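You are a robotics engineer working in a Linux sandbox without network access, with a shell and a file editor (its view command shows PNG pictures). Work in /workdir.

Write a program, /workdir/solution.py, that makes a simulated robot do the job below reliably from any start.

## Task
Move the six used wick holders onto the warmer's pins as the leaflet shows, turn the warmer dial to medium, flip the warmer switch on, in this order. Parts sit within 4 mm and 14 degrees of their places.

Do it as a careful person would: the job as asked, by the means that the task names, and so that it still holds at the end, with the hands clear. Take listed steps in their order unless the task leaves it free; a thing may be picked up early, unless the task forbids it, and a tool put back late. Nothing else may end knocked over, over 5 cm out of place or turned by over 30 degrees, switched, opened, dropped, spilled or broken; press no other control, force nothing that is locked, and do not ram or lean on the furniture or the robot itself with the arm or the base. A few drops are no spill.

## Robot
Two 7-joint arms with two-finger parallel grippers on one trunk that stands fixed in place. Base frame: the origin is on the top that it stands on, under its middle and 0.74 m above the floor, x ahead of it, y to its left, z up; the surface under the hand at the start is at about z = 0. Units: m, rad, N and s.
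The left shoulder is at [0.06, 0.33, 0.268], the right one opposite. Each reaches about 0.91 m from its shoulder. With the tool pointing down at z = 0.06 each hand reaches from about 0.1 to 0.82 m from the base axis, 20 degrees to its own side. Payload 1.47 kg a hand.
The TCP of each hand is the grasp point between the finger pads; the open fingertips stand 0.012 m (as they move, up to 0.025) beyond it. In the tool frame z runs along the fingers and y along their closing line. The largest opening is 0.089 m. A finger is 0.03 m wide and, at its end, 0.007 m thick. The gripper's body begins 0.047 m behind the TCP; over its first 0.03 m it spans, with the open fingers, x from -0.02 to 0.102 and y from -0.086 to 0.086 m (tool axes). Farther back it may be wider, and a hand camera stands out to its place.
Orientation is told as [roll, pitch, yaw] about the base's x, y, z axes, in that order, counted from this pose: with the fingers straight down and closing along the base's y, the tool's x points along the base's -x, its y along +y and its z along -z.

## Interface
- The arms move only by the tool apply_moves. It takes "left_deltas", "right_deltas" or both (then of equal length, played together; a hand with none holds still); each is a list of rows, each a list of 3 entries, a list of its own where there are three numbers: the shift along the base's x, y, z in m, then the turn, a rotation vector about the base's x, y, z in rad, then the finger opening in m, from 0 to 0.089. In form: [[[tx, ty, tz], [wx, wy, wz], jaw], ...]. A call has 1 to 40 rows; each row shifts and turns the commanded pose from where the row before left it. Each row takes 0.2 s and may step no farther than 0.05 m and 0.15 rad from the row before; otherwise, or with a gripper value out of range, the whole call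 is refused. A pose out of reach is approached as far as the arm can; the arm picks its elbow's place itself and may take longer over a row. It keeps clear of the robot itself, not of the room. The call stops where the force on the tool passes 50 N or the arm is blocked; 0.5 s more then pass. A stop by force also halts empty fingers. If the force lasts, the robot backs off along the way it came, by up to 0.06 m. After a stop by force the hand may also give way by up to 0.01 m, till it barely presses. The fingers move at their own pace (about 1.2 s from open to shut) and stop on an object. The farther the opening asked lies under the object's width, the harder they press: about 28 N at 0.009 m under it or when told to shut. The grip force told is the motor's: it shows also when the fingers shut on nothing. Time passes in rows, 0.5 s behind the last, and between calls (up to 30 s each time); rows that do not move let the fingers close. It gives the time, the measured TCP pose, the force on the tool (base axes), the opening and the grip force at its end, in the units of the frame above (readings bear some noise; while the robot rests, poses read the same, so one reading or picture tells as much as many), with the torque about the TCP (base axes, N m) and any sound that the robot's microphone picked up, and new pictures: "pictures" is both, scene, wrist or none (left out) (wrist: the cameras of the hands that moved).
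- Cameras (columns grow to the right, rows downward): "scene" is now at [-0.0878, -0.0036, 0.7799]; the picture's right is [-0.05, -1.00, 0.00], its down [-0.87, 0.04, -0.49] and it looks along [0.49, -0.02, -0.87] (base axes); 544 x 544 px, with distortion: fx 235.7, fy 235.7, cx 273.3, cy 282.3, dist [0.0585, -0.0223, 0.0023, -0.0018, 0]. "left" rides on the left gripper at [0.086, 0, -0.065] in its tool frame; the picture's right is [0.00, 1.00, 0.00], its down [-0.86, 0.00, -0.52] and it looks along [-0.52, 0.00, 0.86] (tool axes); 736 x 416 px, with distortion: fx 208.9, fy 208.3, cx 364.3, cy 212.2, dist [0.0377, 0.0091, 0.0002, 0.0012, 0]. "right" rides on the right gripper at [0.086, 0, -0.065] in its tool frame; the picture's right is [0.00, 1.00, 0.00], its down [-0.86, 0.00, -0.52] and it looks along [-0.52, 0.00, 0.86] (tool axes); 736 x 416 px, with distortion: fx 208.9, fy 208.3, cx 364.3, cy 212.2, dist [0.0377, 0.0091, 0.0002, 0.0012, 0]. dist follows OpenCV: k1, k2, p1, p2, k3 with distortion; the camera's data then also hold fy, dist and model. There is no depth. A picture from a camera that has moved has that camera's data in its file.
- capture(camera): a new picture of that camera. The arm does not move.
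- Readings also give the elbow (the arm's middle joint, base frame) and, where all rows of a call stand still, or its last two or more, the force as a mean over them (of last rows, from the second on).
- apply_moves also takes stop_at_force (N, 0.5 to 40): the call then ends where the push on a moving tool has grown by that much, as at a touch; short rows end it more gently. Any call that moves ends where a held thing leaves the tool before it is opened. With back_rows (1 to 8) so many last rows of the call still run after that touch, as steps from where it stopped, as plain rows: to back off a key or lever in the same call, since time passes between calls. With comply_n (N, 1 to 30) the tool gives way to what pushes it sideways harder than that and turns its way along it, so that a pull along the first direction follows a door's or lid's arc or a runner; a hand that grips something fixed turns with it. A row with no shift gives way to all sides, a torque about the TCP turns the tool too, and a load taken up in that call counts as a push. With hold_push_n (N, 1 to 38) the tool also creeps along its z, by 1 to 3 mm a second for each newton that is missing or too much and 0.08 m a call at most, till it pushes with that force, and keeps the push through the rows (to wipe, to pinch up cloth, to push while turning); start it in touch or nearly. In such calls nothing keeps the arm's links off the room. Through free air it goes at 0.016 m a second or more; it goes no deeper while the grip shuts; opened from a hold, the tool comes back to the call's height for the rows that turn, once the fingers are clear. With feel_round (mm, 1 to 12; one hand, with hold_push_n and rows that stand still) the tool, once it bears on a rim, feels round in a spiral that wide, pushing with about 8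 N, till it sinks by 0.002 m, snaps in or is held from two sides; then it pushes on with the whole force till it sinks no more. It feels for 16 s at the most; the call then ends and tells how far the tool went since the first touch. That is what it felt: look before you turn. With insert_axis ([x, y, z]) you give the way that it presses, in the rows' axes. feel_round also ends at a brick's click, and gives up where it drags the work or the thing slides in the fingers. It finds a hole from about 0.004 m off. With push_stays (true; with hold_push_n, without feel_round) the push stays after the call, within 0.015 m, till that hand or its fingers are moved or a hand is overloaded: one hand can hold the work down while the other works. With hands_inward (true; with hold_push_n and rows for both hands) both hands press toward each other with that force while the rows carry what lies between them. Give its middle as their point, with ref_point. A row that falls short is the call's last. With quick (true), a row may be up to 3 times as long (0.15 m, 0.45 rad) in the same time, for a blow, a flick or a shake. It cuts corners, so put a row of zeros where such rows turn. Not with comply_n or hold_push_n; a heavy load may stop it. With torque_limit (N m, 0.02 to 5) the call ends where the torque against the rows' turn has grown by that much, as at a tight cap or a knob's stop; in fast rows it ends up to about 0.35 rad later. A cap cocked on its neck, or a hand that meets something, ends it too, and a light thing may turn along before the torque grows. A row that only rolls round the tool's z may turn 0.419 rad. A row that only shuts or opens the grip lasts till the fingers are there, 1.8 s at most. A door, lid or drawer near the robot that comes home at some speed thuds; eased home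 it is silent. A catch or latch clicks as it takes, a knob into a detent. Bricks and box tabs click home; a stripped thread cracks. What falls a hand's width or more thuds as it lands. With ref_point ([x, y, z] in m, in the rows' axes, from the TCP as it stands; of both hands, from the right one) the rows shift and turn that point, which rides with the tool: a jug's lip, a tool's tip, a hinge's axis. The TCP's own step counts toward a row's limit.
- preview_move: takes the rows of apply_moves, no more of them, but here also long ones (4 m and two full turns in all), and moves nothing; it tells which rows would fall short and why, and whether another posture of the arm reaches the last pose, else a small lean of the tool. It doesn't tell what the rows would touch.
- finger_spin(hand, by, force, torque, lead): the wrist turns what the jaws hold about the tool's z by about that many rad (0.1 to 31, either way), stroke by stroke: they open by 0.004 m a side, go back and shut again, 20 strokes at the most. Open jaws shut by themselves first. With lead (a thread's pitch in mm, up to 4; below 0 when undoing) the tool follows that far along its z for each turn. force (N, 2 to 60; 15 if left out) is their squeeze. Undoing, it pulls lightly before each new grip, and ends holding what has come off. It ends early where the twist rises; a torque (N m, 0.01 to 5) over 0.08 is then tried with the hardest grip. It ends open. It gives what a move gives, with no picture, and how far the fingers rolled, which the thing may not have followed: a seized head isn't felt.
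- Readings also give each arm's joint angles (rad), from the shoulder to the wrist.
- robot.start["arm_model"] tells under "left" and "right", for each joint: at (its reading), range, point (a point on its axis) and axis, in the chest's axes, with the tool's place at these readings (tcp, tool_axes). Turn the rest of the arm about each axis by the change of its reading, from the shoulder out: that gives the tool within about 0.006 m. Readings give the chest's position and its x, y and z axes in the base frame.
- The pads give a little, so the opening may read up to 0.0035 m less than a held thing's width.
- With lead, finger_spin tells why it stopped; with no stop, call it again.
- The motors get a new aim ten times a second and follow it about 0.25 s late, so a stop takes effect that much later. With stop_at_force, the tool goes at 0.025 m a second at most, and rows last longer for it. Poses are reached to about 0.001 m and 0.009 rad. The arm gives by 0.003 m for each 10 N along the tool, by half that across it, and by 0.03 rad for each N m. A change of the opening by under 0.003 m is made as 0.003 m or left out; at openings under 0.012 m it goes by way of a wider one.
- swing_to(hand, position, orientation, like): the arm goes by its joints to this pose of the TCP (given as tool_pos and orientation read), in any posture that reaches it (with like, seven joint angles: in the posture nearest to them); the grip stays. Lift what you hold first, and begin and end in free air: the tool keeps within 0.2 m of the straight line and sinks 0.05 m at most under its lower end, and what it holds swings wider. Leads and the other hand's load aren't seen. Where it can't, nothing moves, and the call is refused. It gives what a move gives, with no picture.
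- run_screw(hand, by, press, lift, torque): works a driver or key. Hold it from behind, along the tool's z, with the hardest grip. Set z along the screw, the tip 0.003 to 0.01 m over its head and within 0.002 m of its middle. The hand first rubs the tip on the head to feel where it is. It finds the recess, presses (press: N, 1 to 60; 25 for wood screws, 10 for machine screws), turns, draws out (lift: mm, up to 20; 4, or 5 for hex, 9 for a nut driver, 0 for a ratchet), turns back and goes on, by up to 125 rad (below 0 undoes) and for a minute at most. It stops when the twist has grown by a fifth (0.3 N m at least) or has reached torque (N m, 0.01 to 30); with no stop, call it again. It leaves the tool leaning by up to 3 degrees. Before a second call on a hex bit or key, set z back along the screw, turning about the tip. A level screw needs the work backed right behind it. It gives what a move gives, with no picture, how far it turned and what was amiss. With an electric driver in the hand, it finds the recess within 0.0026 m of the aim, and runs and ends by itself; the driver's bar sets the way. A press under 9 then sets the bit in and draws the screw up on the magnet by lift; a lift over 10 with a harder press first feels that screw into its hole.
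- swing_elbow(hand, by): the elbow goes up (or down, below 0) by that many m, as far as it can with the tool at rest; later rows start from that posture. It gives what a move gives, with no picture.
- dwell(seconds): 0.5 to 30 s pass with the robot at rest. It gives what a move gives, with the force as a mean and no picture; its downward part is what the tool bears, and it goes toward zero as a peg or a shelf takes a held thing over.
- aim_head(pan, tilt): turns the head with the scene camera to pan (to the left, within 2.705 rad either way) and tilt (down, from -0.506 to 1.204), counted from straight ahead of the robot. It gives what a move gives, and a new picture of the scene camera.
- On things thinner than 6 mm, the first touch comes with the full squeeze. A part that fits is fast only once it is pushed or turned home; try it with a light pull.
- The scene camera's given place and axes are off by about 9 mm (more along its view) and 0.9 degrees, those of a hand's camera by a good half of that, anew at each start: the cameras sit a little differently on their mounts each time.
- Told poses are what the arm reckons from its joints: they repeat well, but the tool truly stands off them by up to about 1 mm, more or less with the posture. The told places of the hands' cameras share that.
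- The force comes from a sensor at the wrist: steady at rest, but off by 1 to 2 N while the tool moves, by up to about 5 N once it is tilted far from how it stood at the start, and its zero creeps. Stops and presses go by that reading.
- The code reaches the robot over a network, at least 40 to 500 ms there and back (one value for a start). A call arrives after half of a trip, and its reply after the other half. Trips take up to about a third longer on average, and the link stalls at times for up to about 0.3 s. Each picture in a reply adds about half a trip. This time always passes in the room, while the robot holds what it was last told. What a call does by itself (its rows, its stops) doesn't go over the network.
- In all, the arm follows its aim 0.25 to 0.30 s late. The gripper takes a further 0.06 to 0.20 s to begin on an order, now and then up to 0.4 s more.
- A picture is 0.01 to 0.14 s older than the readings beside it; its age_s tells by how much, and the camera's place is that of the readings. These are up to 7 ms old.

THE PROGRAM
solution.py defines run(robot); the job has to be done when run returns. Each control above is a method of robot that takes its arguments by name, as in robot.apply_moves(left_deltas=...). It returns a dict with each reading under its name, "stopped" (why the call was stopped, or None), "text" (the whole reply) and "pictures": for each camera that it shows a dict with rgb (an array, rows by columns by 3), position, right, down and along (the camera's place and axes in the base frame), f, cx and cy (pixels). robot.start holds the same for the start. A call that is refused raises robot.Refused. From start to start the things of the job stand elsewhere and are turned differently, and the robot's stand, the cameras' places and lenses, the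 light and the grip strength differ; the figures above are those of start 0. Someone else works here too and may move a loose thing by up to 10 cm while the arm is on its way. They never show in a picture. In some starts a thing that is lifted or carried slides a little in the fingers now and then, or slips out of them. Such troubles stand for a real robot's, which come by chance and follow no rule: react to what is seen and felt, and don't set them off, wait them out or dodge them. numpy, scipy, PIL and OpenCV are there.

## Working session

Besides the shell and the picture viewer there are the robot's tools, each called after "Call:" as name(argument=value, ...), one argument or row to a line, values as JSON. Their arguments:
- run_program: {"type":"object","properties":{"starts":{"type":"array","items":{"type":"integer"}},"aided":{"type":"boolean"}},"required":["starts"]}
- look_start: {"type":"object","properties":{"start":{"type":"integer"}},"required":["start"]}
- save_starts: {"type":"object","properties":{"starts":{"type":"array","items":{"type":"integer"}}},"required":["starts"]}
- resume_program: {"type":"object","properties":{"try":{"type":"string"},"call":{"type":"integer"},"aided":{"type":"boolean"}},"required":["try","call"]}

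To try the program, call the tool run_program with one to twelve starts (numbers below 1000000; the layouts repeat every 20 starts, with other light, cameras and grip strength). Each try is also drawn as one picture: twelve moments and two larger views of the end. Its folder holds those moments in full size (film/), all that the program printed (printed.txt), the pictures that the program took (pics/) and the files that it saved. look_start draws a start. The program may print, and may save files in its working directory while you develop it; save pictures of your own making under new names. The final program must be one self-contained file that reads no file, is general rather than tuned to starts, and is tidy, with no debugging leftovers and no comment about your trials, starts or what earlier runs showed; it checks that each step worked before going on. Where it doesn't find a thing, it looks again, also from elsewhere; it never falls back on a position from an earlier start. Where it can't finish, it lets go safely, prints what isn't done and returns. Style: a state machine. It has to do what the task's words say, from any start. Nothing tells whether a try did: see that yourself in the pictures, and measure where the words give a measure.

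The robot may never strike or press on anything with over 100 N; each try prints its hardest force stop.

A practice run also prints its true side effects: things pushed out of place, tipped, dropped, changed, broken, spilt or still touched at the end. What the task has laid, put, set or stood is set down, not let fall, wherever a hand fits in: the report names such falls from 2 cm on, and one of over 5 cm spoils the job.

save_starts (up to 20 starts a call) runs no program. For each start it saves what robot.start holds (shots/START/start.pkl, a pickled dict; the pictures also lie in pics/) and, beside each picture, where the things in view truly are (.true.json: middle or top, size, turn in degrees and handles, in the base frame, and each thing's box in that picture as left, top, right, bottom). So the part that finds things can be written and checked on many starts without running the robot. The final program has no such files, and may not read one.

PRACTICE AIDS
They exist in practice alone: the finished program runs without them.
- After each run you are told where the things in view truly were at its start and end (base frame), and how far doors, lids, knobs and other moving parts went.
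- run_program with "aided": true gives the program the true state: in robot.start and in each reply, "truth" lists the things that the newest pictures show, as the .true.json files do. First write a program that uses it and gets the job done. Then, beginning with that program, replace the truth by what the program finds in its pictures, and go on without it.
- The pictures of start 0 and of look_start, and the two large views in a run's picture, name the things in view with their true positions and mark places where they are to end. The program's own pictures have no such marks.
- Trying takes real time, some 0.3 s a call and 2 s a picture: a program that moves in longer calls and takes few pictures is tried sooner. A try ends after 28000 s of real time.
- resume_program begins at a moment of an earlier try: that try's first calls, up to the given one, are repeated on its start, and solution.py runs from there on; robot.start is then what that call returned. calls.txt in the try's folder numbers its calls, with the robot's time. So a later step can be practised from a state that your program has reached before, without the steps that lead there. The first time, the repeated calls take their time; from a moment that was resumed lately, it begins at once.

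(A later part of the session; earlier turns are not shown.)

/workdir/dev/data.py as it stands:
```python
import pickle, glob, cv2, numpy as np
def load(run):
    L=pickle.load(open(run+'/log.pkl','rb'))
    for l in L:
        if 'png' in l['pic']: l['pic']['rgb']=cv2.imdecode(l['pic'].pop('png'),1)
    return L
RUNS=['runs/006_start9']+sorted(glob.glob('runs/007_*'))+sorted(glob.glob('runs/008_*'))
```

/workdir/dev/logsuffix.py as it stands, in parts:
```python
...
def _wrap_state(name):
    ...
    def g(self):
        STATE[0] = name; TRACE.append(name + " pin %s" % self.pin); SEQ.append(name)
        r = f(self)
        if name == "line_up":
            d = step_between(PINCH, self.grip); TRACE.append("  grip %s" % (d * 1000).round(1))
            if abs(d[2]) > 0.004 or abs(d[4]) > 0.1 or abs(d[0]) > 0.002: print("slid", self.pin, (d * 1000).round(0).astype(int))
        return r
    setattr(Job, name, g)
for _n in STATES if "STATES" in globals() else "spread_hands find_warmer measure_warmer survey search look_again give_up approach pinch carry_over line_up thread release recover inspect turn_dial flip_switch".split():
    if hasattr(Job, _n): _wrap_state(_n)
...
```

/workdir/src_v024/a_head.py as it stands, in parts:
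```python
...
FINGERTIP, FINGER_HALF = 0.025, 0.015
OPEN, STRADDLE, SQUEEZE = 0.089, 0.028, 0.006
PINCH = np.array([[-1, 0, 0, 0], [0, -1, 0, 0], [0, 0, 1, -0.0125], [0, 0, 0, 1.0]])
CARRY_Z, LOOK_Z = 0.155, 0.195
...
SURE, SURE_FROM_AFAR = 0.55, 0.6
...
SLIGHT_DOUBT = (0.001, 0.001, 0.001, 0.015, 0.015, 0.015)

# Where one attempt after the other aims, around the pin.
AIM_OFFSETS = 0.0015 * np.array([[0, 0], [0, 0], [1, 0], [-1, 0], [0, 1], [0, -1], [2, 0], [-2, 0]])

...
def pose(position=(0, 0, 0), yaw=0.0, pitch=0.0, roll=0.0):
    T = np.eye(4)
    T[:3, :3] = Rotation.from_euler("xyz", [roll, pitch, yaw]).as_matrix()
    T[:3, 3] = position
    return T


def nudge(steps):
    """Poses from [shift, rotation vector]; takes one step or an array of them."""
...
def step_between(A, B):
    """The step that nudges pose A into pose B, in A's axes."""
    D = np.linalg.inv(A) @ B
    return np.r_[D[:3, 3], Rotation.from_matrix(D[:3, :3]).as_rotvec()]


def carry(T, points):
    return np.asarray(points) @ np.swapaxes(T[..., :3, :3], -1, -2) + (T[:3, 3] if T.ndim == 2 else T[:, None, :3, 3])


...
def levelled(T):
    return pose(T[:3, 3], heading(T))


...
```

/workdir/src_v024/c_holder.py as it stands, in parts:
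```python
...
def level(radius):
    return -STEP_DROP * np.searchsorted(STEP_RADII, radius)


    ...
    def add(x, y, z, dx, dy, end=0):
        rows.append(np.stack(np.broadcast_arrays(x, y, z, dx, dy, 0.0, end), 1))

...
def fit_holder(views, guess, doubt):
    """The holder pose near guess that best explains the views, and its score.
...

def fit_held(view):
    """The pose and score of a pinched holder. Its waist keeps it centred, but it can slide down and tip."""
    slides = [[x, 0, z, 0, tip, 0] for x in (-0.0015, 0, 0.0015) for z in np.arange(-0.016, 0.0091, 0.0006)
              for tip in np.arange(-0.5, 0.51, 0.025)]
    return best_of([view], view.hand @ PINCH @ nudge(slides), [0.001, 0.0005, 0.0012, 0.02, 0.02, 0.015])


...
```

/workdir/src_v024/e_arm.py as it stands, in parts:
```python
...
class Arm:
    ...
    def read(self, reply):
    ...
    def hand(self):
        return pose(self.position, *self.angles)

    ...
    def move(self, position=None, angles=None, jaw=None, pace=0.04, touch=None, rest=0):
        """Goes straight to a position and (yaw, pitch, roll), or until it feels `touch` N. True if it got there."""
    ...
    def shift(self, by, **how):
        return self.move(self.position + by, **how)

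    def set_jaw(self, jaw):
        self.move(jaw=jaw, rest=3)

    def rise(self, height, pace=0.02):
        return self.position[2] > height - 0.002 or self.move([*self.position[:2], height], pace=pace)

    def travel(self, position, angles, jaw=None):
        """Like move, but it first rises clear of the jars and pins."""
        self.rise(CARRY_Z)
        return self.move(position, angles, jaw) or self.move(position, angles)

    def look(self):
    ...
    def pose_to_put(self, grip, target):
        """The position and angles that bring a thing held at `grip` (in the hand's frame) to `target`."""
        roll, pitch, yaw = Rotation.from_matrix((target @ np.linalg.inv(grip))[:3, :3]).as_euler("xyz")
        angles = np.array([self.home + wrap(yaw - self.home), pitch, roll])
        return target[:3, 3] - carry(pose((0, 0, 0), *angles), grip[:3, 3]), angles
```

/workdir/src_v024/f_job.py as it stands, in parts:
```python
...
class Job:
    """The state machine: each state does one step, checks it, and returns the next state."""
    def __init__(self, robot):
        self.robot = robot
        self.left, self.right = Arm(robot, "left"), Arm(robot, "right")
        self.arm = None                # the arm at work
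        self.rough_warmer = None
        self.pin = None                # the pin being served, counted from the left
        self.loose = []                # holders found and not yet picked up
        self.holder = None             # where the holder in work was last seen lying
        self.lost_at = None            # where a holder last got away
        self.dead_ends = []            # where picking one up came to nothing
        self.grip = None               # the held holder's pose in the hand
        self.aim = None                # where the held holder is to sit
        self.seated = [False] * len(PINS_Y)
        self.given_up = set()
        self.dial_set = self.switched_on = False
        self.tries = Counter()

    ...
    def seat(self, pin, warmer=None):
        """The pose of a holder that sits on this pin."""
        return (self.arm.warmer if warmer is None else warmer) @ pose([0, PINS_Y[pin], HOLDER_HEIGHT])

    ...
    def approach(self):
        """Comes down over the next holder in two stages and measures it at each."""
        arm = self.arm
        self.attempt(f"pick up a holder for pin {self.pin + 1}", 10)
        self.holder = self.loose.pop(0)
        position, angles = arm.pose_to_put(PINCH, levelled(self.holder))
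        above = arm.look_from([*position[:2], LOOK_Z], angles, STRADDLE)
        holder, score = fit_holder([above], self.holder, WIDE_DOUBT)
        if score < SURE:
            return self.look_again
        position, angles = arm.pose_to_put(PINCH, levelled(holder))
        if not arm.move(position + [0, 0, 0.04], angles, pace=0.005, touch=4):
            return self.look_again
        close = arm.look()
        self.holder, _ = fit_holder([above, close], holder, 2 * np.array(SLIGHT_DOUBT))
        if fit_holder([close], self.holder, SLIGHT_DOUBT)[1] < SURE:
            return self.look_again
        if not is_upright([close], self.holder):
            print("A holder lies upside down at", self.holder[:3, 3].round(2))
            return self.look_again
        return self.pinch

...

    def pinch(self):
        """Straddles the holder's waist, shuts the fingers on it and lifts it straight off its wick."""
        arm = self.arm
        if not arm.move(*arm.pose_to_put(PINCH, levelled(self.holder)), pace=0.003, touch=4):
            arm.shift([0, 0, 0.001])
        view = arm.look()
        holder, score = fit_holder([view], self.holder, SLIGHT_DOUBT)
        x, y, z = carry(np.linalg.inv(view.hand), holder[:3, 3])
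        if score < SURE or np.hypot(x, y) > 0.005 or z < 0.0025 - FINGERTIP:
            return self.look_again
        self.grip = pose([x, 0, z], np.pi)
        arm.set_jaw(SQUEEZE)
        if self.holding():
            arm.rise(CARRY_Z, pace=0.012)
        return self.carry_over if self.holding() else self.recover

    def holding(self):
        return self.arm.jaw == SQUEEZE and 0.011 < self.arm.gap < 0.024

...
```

View /workdir/runs/024_start511/film.png

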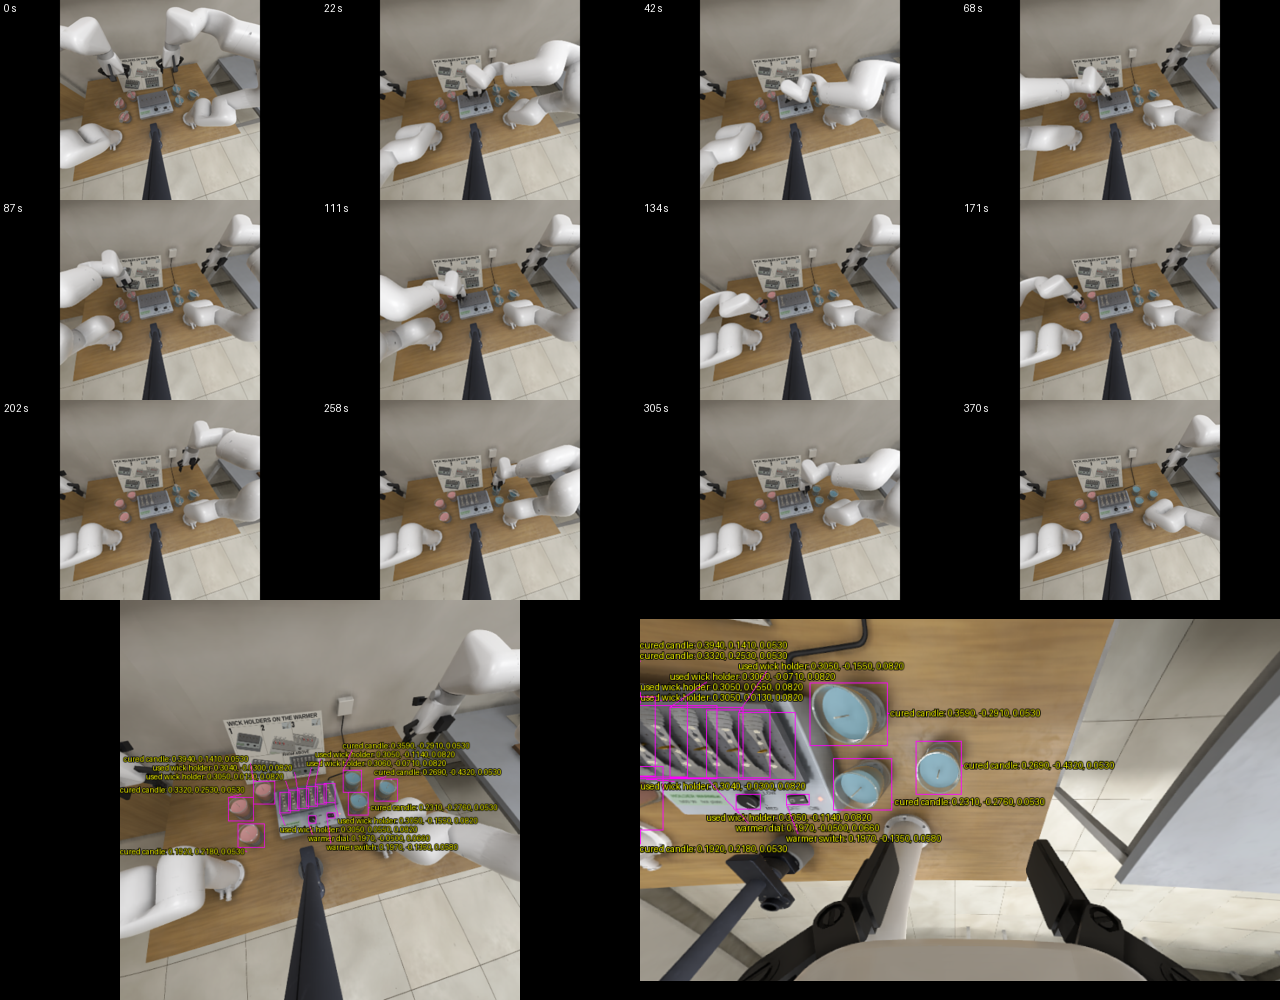

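```bash
cd /workdir && cp solution.py solution_v024.py && cat src/e_arm.py | head -5 && ls dev && cat dev/lib.py
```

```text
# ---------------------------------------------------------------- the arms

class Arm:
aided.py
ba1.py
base.py
cal.pkl
collect.py
data.py
dropall.py
dropone.py
drops.py
e1.py
e2.py
e3.py
geo.py
lib.py
logsuffix.py
margins.py
mont.py
q0.npy
retries.py
t_cal.py
t_mount.py
import sys,glob; sys.path.insert(0,'/workdir/dev')
from data import *
import numpy as np, pickle, time
np.set_printoptions(precision=4,suppress=True,linewidth=200)
exec(''.join(open(f).read() for f in sorted(glob.glob('/workdir/src/[a-d]*.py'))))
def handpose(l): return pose(l['pos'],l['ori'][2],l['ori'][1],l['ori'][0])
def told(l):
    p=l['pic']; T=np.eye(4); T[:3,:3]=Rotation.from_matrix(np.array([p['right'],p['down'],p['along']]).T).as_matrix(); T[:3,3]=p['position']
    return np.linalg.inv(handpose(l))@T
def mkview(l,mount=None): return View(l['pic'],handpose(l),told(l) if mount is None else mount)
def things(l,name): return [t for t in l['truth'] if t['name']==name]
def lview(l): return View(l['pic'],handpose(l),l['mount'])
def draw(v,T,box=(140,340,308,428),k=4):
    im=cv2.resize(np.uint8(v.rgb)[box[0]:box[1],box[2]:box[3]],None,fx=k,fy=k,interpolation=cv2.INTER_CUBIC)
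    if T is not None:
        for u in v.project(EDGE_POINTS,T): cv2.circle(im,(int((u[0]-box[2]+.5)*k),int((u[1]-box[0]+.5)*k)),1,(255,0,0),-1)
    return im
```

```bash
cd /workdir && python3 - <<'EOF'
import re
def sub(f, a, b):
    s = open(f).read(); assert s.count(a) == 1, (f, a, s.count(a)); open(f, 'w').write(s.replace(a, b))
sub('src/a_head.py', '''# Where one attempt after the other aims, around the pin.
''', '''# Where one attempt after the other pinches, along the holder, and where it aims, around the pin.
PINCH_OFFSETS = (0.0, 0.02, -0.02)
''')
sub('src/c_holder.py', '''def fit_held(view):
    """The pose and score of a pinched holder. Its waist keeps it centred, but it can slide down and tip."""
''', '''def fit_held(view, pinched):
    """The pose and score of a holder pinched at this pose in the hand. It may have slid down and tipped since."""
''')
sub('src/c_holder.py', 'view.hand @ PINCH @ nudge(slides)', 'view.hand @ pinched @ nudge(slides)')
sub('src/f_job.py', '''        self.grip = None               # the held holder's pose in the hand
''', '''        self.pinched = None            # the held holder's pose in the hand, as intended
        self.grip = None               # the same, as last measured
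''')
old = open('src/f_job.py').read()
i = old.index('    def pinch(self):'); j = old.index('    def holding(self):')
new = '''    def straddle(self):
        """Lowers the fingers around the holder's waist, or beside the waist where a pin or wick is in their way."""
        arm = self.arm
        for along in PINCH_OFFSETS:
            self.pinched = pose([along, 0, 0]) @ PINCH
            position, angles = arm.pose_to_put(self.pinched, levelled(self.holder))
            if along:
                arm.travel([*position[:2], CARRY_Z], angles)
            if not arm.move(position, angles, pace=0.003, touch=4):
                arm.shift([0, 0, 0.001])
            view = arm.look()
            holder, score = fit_holder([view], self.holder, SLIGHT_DOUBT)
            x, y, z = carry(np.linalg.inv(view.hand), holder[:3, 3])
            if score < SURE or np.hypot(x - along, y) > 0.005:
                break
            if z + level(abs(along) + FINGER_HALF) > 0.0025 - FINGERTIP:
                self.grip = pose([x, 0, z], np.pi)
                return self.pinch
        return self.look_again

    def pinch(self):
        """Shuts the fingers on the holder and lifts it straight off its wick."""
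        self.arm.set_jaw(SQUEEZE)
        if self.holding():
            self.arm.rise(CARRY_Z, pace=0.012)
        return self.carry_over if self.holding() else self.recover

'''
open('src/f_job.py', 'w').write(old[:i] + new + old[j:])
sub('src/f_job.py', '''            return self.look_again
        return self.pinch
''', '''            return self.look_again
        return self.straddle
''')
sub('src/f_job.py', '0.011 < self.arm.gap < 0.024', '0.011 < self.arm.gap < 0.027')
sub('src/f_job.py', 'fit_held(view)', 'fit_held(view, self.pinched)')
sub('dev/logsuffix.py', 'approach pinch carry_over', 'approach straddle pinch carry_over')
sub('dev/logsuffix.py', 'step_between(PINCH, self.grip)', 'step_between(self.pinched, self.grip)')
EOF
cat > dev/beside.py <<'EOF'


# ==== practice only: set one holder of each side down beside its wick or beside a pin
_carry = Job.carry_over
DROPPED = set()
def _drop_carry(self):
    arm = self.arm
    rng = np.random.default_rng(int(abs(sum(self.robot.start["left_tool_pos"]) + self.robot.start["pictures"]["scene"]["position"][0]) * 1e5) + arm.side)
    if arm.name in DROPPED or self.pin % 3 != rng.integers(3):
        return _carry(self)
    DROPPED.add(arm.name)
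    where = rng.choice(["jar", "plate"])
    if where == "jar":
        target = levelled(self.holder) @ pose([rng.uniform(-0.005, 0.005), rng.choice([-1, 1]) * rng.uniform(0.011, 0.018), 0], rng.uniform(-0.2, 0.2))
    else:
        target = self.seat(self.pin) @ pose([rng.uniform(-0.01, 0.01), -rng.uniform(0.012, 0.02), 0], rng.uniform(-0.15, 0.15))
    position, angles = arm.pose_to_put(self.grip, target)
    arm.move([*position[:2], CARRY_Z], angles)
    arm.set_jaw(0.024); arm.set_jaw(SQUEEZE); arm.look()
    hs = [t for t in arm.reply["truth"] if t["name"] == "used wick holder"]
    print("drop pin", self.pin, where, "at", position[:2].round(3), "->", [(t["centre"], t["yaw"], t["tilt"]) for t in hs if np.linalg.norm(np.array(t["centre"][:2]) - position[:2]) < 0.04])
    return self.recover
Job.carry_over = _drop_carry
EOF
./build.sh logsuffix beside
```

```text
968 solution.py
```

Call:
run_program(
  starts=[310,311,312,313],
  aided=true,
)

```text
start 310: the program ran to its end; ended at 823 s after 371 calls; force stops 0; side effects: batch candle tipped; picture: runs/025_start310/film.png
truly, at the start (base frame, m): used wick holder middle [0.228, 0.213, 0.088], turned -37.0 degrees; used wick holder middle [0.453, 0.184, 0.088], turned -1.0 degrees; used wick holder middle [0.408, 0.29, 0.088], turned -26.0 degrees; used wick holder middle [0.305, -0.254, 0.088], turned 22.0 degrees; used wick holder middle [0.438, -0.267, 0.088], turned 0.0 degrees; used wick holder middle [0.26, -0.408, 0.088], turned -13.0 degrees; warmer dial middle [0.247, -0.05, 0.066], turned to 0.0 degrees (shut 0.0, open 210.0); warmer switch middle [0.247, -0.135, 0.058], turned to -0.0 degrees (shut 0.0, open 24.0); cured candle middle [0.453, 0.184, 0.053],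 turned -98.0 degrees; cured candle middle [0.305, -0.254, 0.053], turned -82.0 degrees; cured candle middle [0.408, 0.29, 0.053], turned -92.0 degrees; cured candle middle [0.228, 0.213, 0.053], turned -115.0 degrees; cured candle middle [0.438, -0.267, 0.053], turned -85.0 degrees; cured candle middle [0.26, -0.408, 0.053], turned -125.0 degrees; leaflet middle [0.632, -0.063, 0.133], turned -90.0 degrees
truly, at the end (base frame, m): used wick holder middle [0.356, 0.013, 0.082], turned 0.0 degrees; used wick holder middle [0.355, 0.055, 0.082], turned 0.0 degrees; used wick holder middle [0.424, 0.306, 0.087], turned -47.0 degrees; used wick holder middle [0.226, -0.221, 0.004], turned -174.0 degrees; used wick holder middle [0.355, -0.071, 0.082], turned 0.0 degrees; used wick holder middle [0.355, -0.114, 0.082], turned 0.0 degrees; warmer dial middle [0.247, -0.05, 0.066], turned to 0.0 degrees (shut 0.0, open 210.0); warmer switch middle [0.247, -0.135, 0.058], turned to -0.0 degrees (shut 0.0, open 24.0); cured candle middle [0.26, -0.408, 0.053], turned -125.0 degrees; cured candle middle [0.407, 0.29, 0.053], turned -91.0 degrees; cured candle middle [0.188, -0.293, 0.039], turned -68.0 degrees; cured candle middle [0.228, 0.213, 0.053], turned -115.0 degrees; cured candle middle [0.438, -0.267, 0.053], turned -85.0 degrees; cured candle middle [0.453, 0.184, 0.053], turned -98.0 degrees
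truly, parts that move: warmer dial turns from 0 (shut) to 210 (open) degrees: 0 at the start, 0 to 0 on the way, 0 at the end; warmer switch turns from 0 (shut) to 24 (open) degrees: -0 at the start, -0 to -0 on the way, -0 at the end
drop pin 2 jar at [0.417 0.302] -> [([0.424, 0.305, 0.087], -46.0, 8)]
Giving up: could not find a holder for pin 3
drop pin 3 jar at [ 0.306 -0.267] -> [([0.305, -0.268, 0.088], 33.0, 3)]
!! pinch   move right None None {'jaw': 0.006, 'rest': 3} -> [ 0.3052 -0.2677  0.1146] [-2.57  0.   -0.  ] gap 0.0172 F [-0.8  1.7  2.5] stopped in row 4 (right hand): the held thing left the tool; the commanded pose is now the measured one t=388.8 []
!! carry_over   move right [ 0.355  -0.0714  0.155 ] -3.14 {'pace': 0.03} -> [ 0.3273 -0.1815  0.1553] [-2.82  0.   -0.  ] gap 0.0065 F [0.  0.  0.8] stopped in row 4 (right hand): the held thing left the tool; the commanded pose is now the measured one t=391.6 []
!! approach   move right [ 0.1177 -0.3546  0.195 ] [-1.86  0.    0.  ] {} -> [ 0.1769 -0.4288  0.218 ] [-2.68  0.   -0.  ] gap 0.0281 F [0.  0.2 0.6] None t=631.1 []
!! approach   move right [ 0.1177 -0.3546  0.195 ] [-1.86  0.    0.  ] {} -> [ 0.1621 -0.4097  0.2118] [-2.48 -0.    0.  ] gap 0.0281 F [0.  0.2 0.7] None t=633.5 []
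A holder lies upside down at [ 0.35 -0.18  0.07]
A holder lies upside down at [ 0.34 -0.18  0.07]
Giving up: could not find a holder for pin 6
Not done: holder on pin 3 from the left, holder on pin 6 from the left, dial at medium, switch on
unusual: {'survey': 11, 'approach': 15, 'straddle': 9, 'pinch': 7, 'carry_over': 5, 'line_up': 4, 'thread': 4, 'release': 4, 'recover': 3, 'search': 10, 'look_again': 8, 'give_up': 2} touches 4

start 311: the program ran to its end; ended at 575 s after 240 calls; force stops 0; side effects: none; picture: runs/025_start311/film.png
truly, at the start (base frame, m): used wick holder middle [0.192, 0.218, 0.088], turned -33.0 degrees; used wick holder middle [0.394, 0.142, 0.088], turned 19.0 degrees; used wick holder middle [0.332, 0.253, 0.088], turned -13.0 degrees; used wick holder middle [0.231, -0.276, 0.088], turned -9.0 degrees; used wick holder middle [0.359, -0.291, 0.088], turned -5.0 degrees; used wick holder middle [0.269, -0.432, 0.088], turned 41.0 degrees; warmer dial middle [0.197, -0.05, 0.066], turned to 0.0 degrees (shut 0.0, open 210.0); warmer switch middle [0.197, -0.135, 0.058], turned to -0.0 degrees (shut 0.0, open 24.0); cured candle middle [0.394, 0.142, 0.053], turned -78.0 degrees; cured candle middle [0.359, -0.291, 0.053], turned -90.0 degrees; cured candle middle [0.231, -0.276, 0.053], turned -113.0 degrees; leaflet middle [0.575, 0.019, 0.133], turned -94.0 degrees; cured candle middle [0.332, 0.253, 0.053], turned -79.0 degrees; cured candle middle [0.192, 0.218, 0.053], turned -111.0 degrees; cured candle middle [0.269, -0.432, 0.053], turned -71.0 degrees
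truly, at the end (base frame, m): used wick holder middle [0.306, 0.013, 0.082], turned 0.0 degrees; used wick holder middle [0.31, 0.055, 0.097], turned 0.0 degrees; used wick holder middle [0.305, -0.029, 0.082], turned 0.0 degrees; used wick holder middle [0.305, -0.072, 0.082], turned 0.0 degrees; used wick holder middle [0.306, -0.113, 0.082], turned 0.0 degrees; used wick holder middle [0.305, -0.155, 0.082], turned 0.0 degrees; warmer dial middle [0.197, -0.05, 0.066], turned to 140.4 degrees (shut 0.0, open 210.0); warmer switch middle [0.197, -0.135, 0.058], turned to 24.0 degrees (shut 0.0, open 24.0); cured candle middle [0.269, -0.432, 0.053], turned -71.0 degrees; cured candle middle [0.332, 0.253, 0.053], turned -79.0 degrees; cured candle middle [0.359, -0.291, 0.053], turned -90.0 degrees; cured candle middle [0.231, -0.276, 0.053], turned -113.0 degrees; cured candle middle [0.192, 0.218, 0.053], turned -111.0 degrees; cured candle middle [0.394, 0.142, 0.053], turned -78.0 degrees
truly, parts that move: warmer dial turns from 0 (shut) to 210 (open) degrees: 0 at the start, 0 to 140.4 on the way, 140.4 at the end; warmer switch turns from 0 (shut) to 24 (open) degrees: -0 at the start, -0 to 24 on the way, 24 at the end
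drop pin 0 plate at [0.314 0.042] -> [([0.313, 0.041, 0.082], 0.0, 0)]
slid 0 [ 5  0 -9  1 36 -9]
drop pin 3 plate at [ 0.305 -0.091] -> [([0.308, -0.092, 0.082], -6.0, 0)]
slid 3 [ 4  0 -6 -2 10 -2]
slid 3 [  4   0  -4  -3 101  -1]
slid 3 [ 4  0 -4  0 94 -2]
slid 3 [  3   0   2  -2 428  -3]
Done: six holders on the pins, dial at medium, warmer on.
unusual: {'survey': 4, 'approach': 8, 'straddle': 8, 'pinch': 8, 'recover': 2, 'search': 2, 'line_up': 9, 'thread': 9} touches 9

start 312: the program ran to its end; ended at 592 s after 298 calls; force stops 0; side effects: none; picture: runs/025_start312/film.png
truly, at the start (base frame, m): used wick holder middle [0.246, 0.233, 0.088], turned 21.0 degrees; used wick holder middle [0.425, 0.232, 0.088], turned -14.0 degrees; used wick holder middle [0.365, 0.385, 0.088], turned -23.0 degrees; used wick holder middle [0.191, -0.24, 0.088], turned 47.0 degrees; used wick holder middle [0.345, -0.204, 0.088], turned -37.0 degrees; used wick holder middle [0.4, -0.369, 0.088], turned 43.0 degrees; warmer dial middle [0.247, 0.0, 0.066], turned to 0.0 degrees (shut 0.0, open 210.0); warmer switch middle [0.247, -0.085, 0.058], turned to -0.0 degrees (shut 0.0, open 24.0); cured candle middle [0.425, 0.232, 0.053], turned -111.0 degrees; cured candle middle [0.365, 0.385, 0.053], turned -89.0 degrees; cured candle middle [0.246, 0.233, 0.053], turned -57.0 degrees; cured candle middle [0.345, -0.204, 0.053], turned -122.0 degrees; cured candle middle [0.191, -0.24, 0.053], turned -57.0 degrees; leaflet middle [0.612, 0.025, 0.133], turned -95.0 degrees; cured candle middle [0.4, -0.369, 0.053], turned -69.0 degrees
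truly, at the end (base frame, m): used wick holder middle [0.356, 0.104, 0.082], turned 1.0 degrees; used wick holder middle [0.424, 0.249, 0.088], turned -12.0 degrees; used wick holder middle [0.356, 0.062, 0.082], turned 0.0 degrees; used wick holder middle [0.201, -0.263, 0.087], turned 37.0 degrees; used wick holder middle [0.356, -0.021, 0.082], turned 0.0 degrees; used wick holder middle [0.355, -0.062, 0.082], turned 0.0 degrees; warmer dial middle [0.247, 0.0, 0.066], turned to 0.0 degrees (shut 0.0, open 210.0); warmer switch middle [0.247, -0.085, 0.058], turned to -0.0 degrees (shut 0.0, open 24.0); cured candle middle [0.365, 0.385, 0.053], turned -89.0 degrees; cured candle middle [0.4, -0.369, 0.053], turned -69.0 degrees; cured candle middle [0.246, 0.233, 0.053], turned -57.0 degrees; cured candle middle [0.191, -0.24, 0.053], turned -58.0 degrees; cured candle middle [0.345, -0.204, 0.053], turned -122.0 degrees; cured candle middle [0.425, 0.232, 0.053], turned -111.0 degrees
truly, parts that move: warmer dial turns from 0 (shut) to 210 (open) degrees: 0 at the start, 0 to 0 on the way, 0 at the end; warmer switch turns from 0 (shut) to 24 (open) degrees: -0 at the start, -0 to -0 on the way, -0 at the end
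drop pin 0 jar at [0.424 0.244] -> [([0.424, 0.249, 0.088], -12.0, 6)]
Giving up: could not find a holder for pin 3
drop pin 4 jar at [ 0.2   -0.254] -> [([0.201, -0.263, 0.087], 38.0, 5)]
Giving up: could not find a holder for pin 6
Not done: holder on pin 3 from the left, holder on pin 6 from the left, dial at medium, switch on
unusual: {'survey': 8, 'approach': 10, 'straddle': 10, 'recover': 2, 'search': 4, 'look_again': 4, 'carry_over': 4, 'line_up': 4, 'thread': 4, 'release': 4, 'give_up': 2} touches 4

start 313: the program ran to its end; ended at 640 s after 320 calls; force stops 0; side effects: none; picture: runs/025_start313/film.png
truly, at the start (base frame, m): used wick holder middle [0.229, 0.119, 0.088], turned -25.0 degrees; used wick holder middle [0.373, 0.113, 0.088], turned -19.0 degrees; used wick holder middle [0.211, 0.254, 0.088], turned -22.0 degrees; used wick holder middle [0.246, -0.291, 0.088], turned 29.0 degrees; used wick holder middle [0.373, -0.326, 0.088], turned -22.0 degrees; used wick holder middle [0.201, -0.451, 0.088], turned 11.0 degrees; warmer dial middle [0.197, -0.1, 0.066], turned to 0.0 degrees (shut 0.0, open 210.0); warmer switch middle [0.197, -0.185, 0.058], turned to -0.0 degrees (shut 0.0, open 24.0); cured candle middle [0.373, 0.113, 0.053], turned -116.0 degrees; cured candle middle [0.229, 0.119, 0.053], turned -103.0 degrees; cured candle middle [0.246, -0.291, 0.053], turned -75.0 degrees; cured candle middle [0.373, -0.326, 0.053], turned -107.0 degrees; cured candle middle [0.211, 0.254, 0.053], turned -88.0 degrees; leaflet middle [0.598, -0.136, 0.133], turned -90.0 degrees
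truly, at the end (base frame, m): used wick holder middle [0.304, 0.005, 0.082], turned 0.0 degrees; used wick holder middle [0.374, 0.138, 0.087], turned -20.0 degrees; used wick holder middle [0.304, -0.037, 0.082], turned 1.0 degrees; used wick holder middle [0.304, -0.121, 0.082], turned 0.0 degrees; used wick holder middle [0.306, -0.163, 0.082], turned 0.0 degrees; used wick holder middle [0.305, -0.206, 0.082], turned -1.0 degrees; warmer dial middle [0.197, -0.1, 0.066], turned to 0.0 degrees (shut 0.0, open 210.0); warmer switch middle [0.197, -0.185, 0.058], turned to -0.0 degrees (shut 0.0, open 24.0); cured candle middle [0.202, -0.447, 0.053], turned -107.0 degrees; cured candle middle [0.211, 0.254, 0.053], turned -88.0 degrees; cured candle middle [0.373, -0.326, 0.053], turned -107.0 degrees; cured candle middle [0.246, -0.291, 0.053], turned -75.0 degrees; cured candle middle [0.229, 0.119, 0.053], turned -103.0 degrees; cured candle middle [0.373, 0.113, 0.053], turned -116.0 degrees
truly, parts that move: warmer dial turns from 0 (shut) to 210 (open) degrees: 0 at the start, 0 to 0 on the way, 0 at the end; warmer switch turns from 0 (shut) to 24 (open) degrees: -0 at the start, -0 to -0 on the way, -0 at the end
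drop pin 0 jar at [0.376 0.125] -> [([0.374, 0.137, 0.088], -20.0, 5)]
slid 1 [  1   0  -8   7 -25 -12]
A holder lies upside down at [0.41 0.02 0.1 ]
Giving up: could not find a holder for pin 3
drop pin 5 jar at [ 0.206 -0.466] -> [([0.209, -0.473, 0.087], 20.0, 8)]
Not done: holder on pin 3 from the left, dial at medium, switch on
unusual: {'survey': 9, 'approach': 13, 'straddle': 9, 'pinch': 7, 'recover': 2, 'search': 7, 'look_again': 6, 'carry_over': 5, 'line_up': 5, 'thread': 5, 'release': 5, 'give_up': 1} touches 5
```

```bash
cd /workdir && awk '/^recover pin 0/{f=1} /^approach pin 1/{f=0} f' runs/025_start311/trace.txt | cut -c1-200 | grep -v "fit n=2 pic .* score 0.[0-4]" | sed -n '/^straddle/,$p' | head -48; echo ....; awk '/^inspect/{f=1} /^turn_dial/{f=0} f' runs/025_start311/trace.txt | cut -c1-160 | grep fit
```

```text
straddle pin 0
  move left [0.3135 0.0412 0.0993] [3.15 0.   0.  ] {'pace': 0.003, 'touch': 4} -> [0.3135 0.0409 0.1247] [ 3.15 -0.    0.  ] gap 0.0279 F [-0.7  1.   0.5] stopped in row 7 (left hand): the force on t
  move left [0.3135 0.0409 0.1257] None {} -> [0.3132 0.0412 0.1256] [3.15 0.   0.  ] gap 0.0279 F [-0.2  0.4 -0.3] None t=143.1
  fit n=1 pic 19 [0.3132 0.0415 0.0868] yaw 0.4 step [-0.2  0.3 -0.1 -1.5  1.9 -1.7] score 1.13
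  move left [0.3133 0.0412 0.155 ] None {'pace': 0.02} -> [0.3141 0.0417 0.1548] [3.15 0.   0.  ] gap 0.0276 F [ 0.1 -0.1 -0.5] None t=146.5
  move left [0.3335 0.0414 0.155 ] [3.15 0.   0.  ] {} -> [0.3329 0.0412 0.1554] [ 3.15 -0.    0.  ] gap 0.0276 F [-0.1  0.5 -0.3] None t=147.7
  move left [0.3335 0.0414 0.0993] [3.15 0.   0.  ] {'pace': 0.003, 'touch': 4} -> [0.3335 0.0412 0.1034] [ 3.15 -0.   -0.01] gap 0.0276 F [-0.2  1.   0.6] stopped in row 19 (left hand): the force on 
  move left [0.3335 0.0412 0.1044] None {} -> [0.3333 0.0409 0.1044] [ 3.15 -0.   -0.01] gap 0.0276 F [-0.3  0.5 -0.3] None t=153.8
  fit n=1 pic 20 [0.3135 0.0414 0.0869] yaw 0.4 step [ 0.   0.1  0.1 -0.9  1.1 -0.3] score 1.10
pinch pin 0
  move left None None {'jaw': 0.006, 'rest': 3} -> [0.3334 0.041  0.1044] [ 3.15 -0.   -0.01] gap 0.0195 F [-0.1  0.3 -0.4] None t=158.2
  move left [0.3334 0.041  0.155 ] None {'pace': 0.012} -> [0.333  0.0417 0.1551] [ 3.15 -0.   -0.01] gap 0.0195 F [-0.1  0.3 -0.3] None t=160.3
carry_over pin 0
  move left [0.3249 0.0551 0.155 ] 3.15 {'pace': 0.03} -> [0.3255 0.0539 0.155 ] [ 3.15 -0.    0.  ] gap 0.0195 F [ 0.1  0.1 -0.3] None t=161.6
  fit n=1 pic 21 [0.3098 0.0538 0.1336] yaw 0.2 step [ 2.8  0.1  2.4  8.4 -5.3 -3.8] score 0.81
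  fit n=1 pic 21 [0.3049 0.0538 0.1322] yaw 0.2 step [-0.4  0.2 -0.9  9.   6.7 -4.9] score 0.65
  fit n=1 pic 21 [0.3037 0.0539 0.1305] yaw 0.1 step [-0.1  0.2 -0.2  9.   1.  -5. ] score 0.65
  fit n=1 pic 21 [0.3065 0.0538 0.1312] yaw 0.1 step [-0.3  0.2 -0.   5.8  7.8 -6.1] score 0.65
  move left [0.3196 0.0553 0.1429] [3.15 0.04 0.01] {'pace': 0.01} -> [0.3193 0.0561 0.1428] [3.15 0.05 0.01] gap 0.0195 F [-0.1  0.3 -0.2] None t=165.5
line_up pin 0
  move left [0.3196 0.0553 0.1309] [3.15 0.04 0.01] {'pace': 0.005, 'touch': 3} -> [0.3191 0.0547 0.1305] [3.15 0.04 0.01] gap 0.0195 F [-0.1  0.2 -0.2] None t=167.4
  fit n=1 pic 22 [0.3049 0.0547 0.1089] yaw -0.1 step [  3.    0.    2.7   1.2 -13.8  -8.6] score 0.87
  fit n=1 pic 22 [0.302  0.0547 0.107 ] yaw 0.0 step [  0.1   0.1  -0.4   3.5 -12.9  -7.4] score 0.68
  fit n=1 pic 22 [0.2986 0.0547 0.1048] yaw 0.1 step [-0.3  0.2 -0.1 10.7 -2.4 -5.1] score 0.68
  fit n=1 pic 22 [0.2999 0.0548 0.1041] yaw -0.1 step [ 0.9  0.2  1.1 -0.5  1.  -8.4] score 0.72
  move left [0.3203 0.0551 0.1306] [3.15 0.03 0.  ] {'pace': 0.005, 'touch': 3} -> [0.3205 0.0547 0.1307] [ 3.16  0.04 -0.  ] gap 0.0195 F [-0.2  0.3 -0.4] None t=171.2
  grip [ 4.6  0.  -8.6  1.  36.2 -8.6]
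thread pin 0
  move left [0.3203 0.0551 0.1066] [3.15 0.03 0.  ] {'pace': 0.002, 'touch': 3} -> [0.3207 0.055  0.1105] [3.15 0.04 0.  ] gap 0.0195 F [-0.1  0.2  0.6] stopped in row 13 (left hand): the force on the
release pin 0
  move left None None {'jaw': 0.028, 'rest': 3} -> [0.3207 0.055  0.1104] [3.15 0.04 0.  ] gap 0.0279 F [ 0.   0.3 -0.3] None t=177.2
  move left [0.3207 0.055  0.155 ] None {'pace': 0.012} -> [0.3203 0.0557 0.1554] [3.15 0.04 0.  ] gap 0.0279 F [ 0.3  0.4 -0.4] None t=179.1
  fit n=1 pic 23 [0.3072 0.0554 0.088 ] yaw -0.0 step [ 1.6  0.2  1.2  4.2 18.2 -4.1] score 0.68
survey pin 1
  move left [0.4    0.2501 0.27  ] 3.14 {} -> [0.3998 0.2503 0.2705] [ 3.15 -0.    0.  ] gap 0.0885 F [0.1 0.4 0.3] None t=183.3
  move left [0.25   0.2501 0.27  ] 3.14 {} -> [0.251  0.2495 0.2698] [3.15 0.   0.  ] gap 0.0885 F [0.2 0.1 0.3] None t=186.9
  fit n=1 pic 25 [0.1932 0.2181 0.0927] yaw -33.0 step [  0.3   0.8   0.7 -25.9  16.3  17.4] score 0.74
  fit n=2 pic 25 [0.3318 0.2535 0.0927] yaw -12.5 step [-0.2 -0.1  0.7 15.7  6.6 25.7] score 0.79
  fit n=1 pic 25 [0.309  0.1262 0.0913] yaw 7.0 step [  5.4  -0.5  -0.7  33.1 -17.6  17.9] score 0.44
  fit n=1 pic 25 [0.5003 0.156  0.0907] yaw 87.1 step [-0.1 -0.3 -1.3 68.7 57.6 16.9] score 0.26
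  fit n=1 pic 25 [0.4873 0.1166 0.092 ] yaw -81.5 step [  0.3  -0.7  -0.  110.7  40.    5.8] score 0.27
....
  fit n=1 pic 70 [0.3079 0.0531 0.0855] yaw 7.7 step [  2.7  -1.5  -0.9  -9.5 -22.2 137. ] score 0.39
  fit n=1 pic 71 [0.3084 0.0538 0.0864] yaw 0.4 step [ 3.1 -0.3  0.4 -3.2 15.   9.9] score 0.74
  fit n=1 pic 71 [0.3057 0.0129 0.0859] yaw -0.2 step [ 0.5  0.4 -0.4  2.8  5.  -2. ] score 1.07
  fit n=1 pic 71 [ 0.3048 -0.029   0.0858] yaw -0.5 step [-0.3  0.5 -0.5 -1.1  6.1 -7.1] score 1.07
  fit n=1 pic 71 [ 0.305  -0.0721  0.0859] yaw -0.2 step [-0.  -0.7 -0.3 -1.  -1.8 -2. ] score 1.09
  fit n=1 pic 71 [ 0.3057 -0.1131  0.0858] yaw 0.1 step [ 0.8  0.4 -0.4 -5.4 -0.6  3.3] score 1.08
  fit n=1 pic 71 [ 0.3047 -0.1554  0.0859] yaw -0.7 step [-0.2  0.1 -0.3 -6.1  6.6 -9.6] score 1.01
```

```bash
cd /workdir && awk '/^recover pin 3/{f=1} f' runs/025_start310/trace.txt | cut -c1-260 | sed -n '/^straddle/,$p' | head -14
```

```text
straddle pin 3
  move right [ 0.3055 -0.2681  0.1052] [-2.57  0.    0.  ] {'pace': 0.003, 'touch': 4} -> [ 0.3054 -0.2679  0.1133] [-2.57  0.   -0.  ] gap 0.0281 F [-0.4  0.1  1.8] stopped in row 13 (right hand): the force on the tool changed by as much as was asked; the com
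  move right [ 0.3054 -0.2679  0.1143] None {} -> [ 0.3052 -0.2681  0.1141] [-2.57  0.   -0.  ] gap 0.0281 F [ 0.  -0.2  0.6] None t=384.9
  fit n=1 pic 67 [ 0.3056 -0.268   0.0923] yaw 32.5 step [ 0.1  0.  -0.3 -1.9  5.3 -3.8] score 0.88
pinch pin 3
  move right None None {'jaw': 0.006, 'rest': 3} -> [ 0.3052 -0.2677  0.1146] [-2.57  0.   -0.  ] gap 0.0172 F [-0.8  1.7  2.5] stopped in row 4 (right hand): the held thing left the tool; the commanded pose is now the measured one t=388.8
  move right [ 0.3052 -0.2677  0.155 ] None {'pace': 0.012} -> [ 0.3054 -0.2681  0.1542] [-2.58  0.   -0.  ] gap 0.0172 F [ 0.4 -0.3  0.5] None t=390.2
carry_over pin 3
  move right [ 0.355  -0.0714  0.155 ] -3.14 {'pace': 0.03} -> [ 0.3273 -0.1815  0.1553] [-2.82  0.   -0.  ] gap 0.0065 F [0.  0.  0.8] stopped in row 4 (right hand): the held thing left the tool; the commanded pose is now the measured one t=391.6
recover pin 3
  move right None None {'jaw': 0.028, 'rest': 3} -> [ 0.3274 -0.1816  0.1552] [-2.82  0.   -0.  ] gap 0.0284 F [ 0.1 -0.3  0.7] None t=393.4
search pin 3
  move right [ 0.2973 -0.2115  0.23  ] -3.14 {} -> [ 0.297  -0.2115  0.2295] [-3.14  0.    0.  ] gap 0.0887 F [ 0.1 -0.1  0.8] None t=394.7
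  move right [ 0.2973 -0.1515  0.23  ] -3.14 {} -> [ 0.2967 -0.1512  0.2299] [-3.14 -0.    0.  ] gap 0.0887 F [0.  0.  0.8] None t=396.9
```

```bash
cd /workdir && python3 - <<'EOF'
import pickle, numpy as np, cv2
L = pickle.load(open('runs/025_start310/log.pkl','rb'))
prev=None
for i,l in enumerate(L):
    if i<60: continue
    c=[(t['centre'],t['tilt']) for t in l['truth'] if t['name']=='cured candle' and -0.33<t['centre'][1]<-0.2 and t['centre'][0]<0.36]
    h=[(t['centre'],t['yaw'],t['tilt']) for t in l['truth'] if t['name']=='used wick holder' and -0.33<t['centre'][1]<-0.14 and t['centre'][0]<0.40]
    if (c,h)!=prev: print(i,l['tag'],round(l['clock']),l['pos'],c,h)
    prev=(c,h)
EOF
```

```text
60 approach 346 [ 0.305  -0.2546  0.143 ] [([0.305, -0.254, 0.053], 0)] [([0.305, -0.254, 0.088], 22.0, 0)]
62 pinch 361 [ 0.3062 -0.2675  0.1547] [([0.305, -0.254, 0.053], 0)] [([0.305, -0.268, 0.088], 33.0, 3)]
68 search 396 [ 0.2973 -0.2114  0.2304] [([0.188, -0.293, 0.039], 90)] [([0.226, -0.221, 0.004], -174.0, 180)]
```

```bash
cd /workdir && python3 - <<'EOF'
import pickle, numpy as np, cv2
L = pickle.load(open('runs/025_start310/log.pkl','rb'))
ims=[cv2.imdecode(L[i]['pic']['png'],1)[...,::-1] for i in (66,67,68)]
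a=cv2.resize(ims[0][100:400,218:518],None,fx=1.4,fy=1.4,interpolation=cv2.INTER_CUBIC); b=cv2.resize(ims[1][100:400,218:518],None,fx=1.4,fy=1.4,interpolation=cv2.INTER_CUBIC); c=cv2.resize(ims[2][0:416,160:576],(420,420))
cv2.imwrite('pics/tip310.png',np.hstack([a,b,c]))
EOF
grep -n -B1 -A3 "38[5-9]\.\|39[0-3]\." runs/025_start310/calls.txt | cut -c1-260 | head -20
```

```text
186-186 384.9 s apply_moves
187:187 386.0 s apply_moves
188:188 388.8 s apply_moves
189:189 390.2 s apply_moves
190:190 391.6 s apply_moves
191:191 393.4 s apply_moves
192-192 394.7 s apply_moves
193-193 395.7 s apply_moves
194-194 396.9 s apply_moves
```

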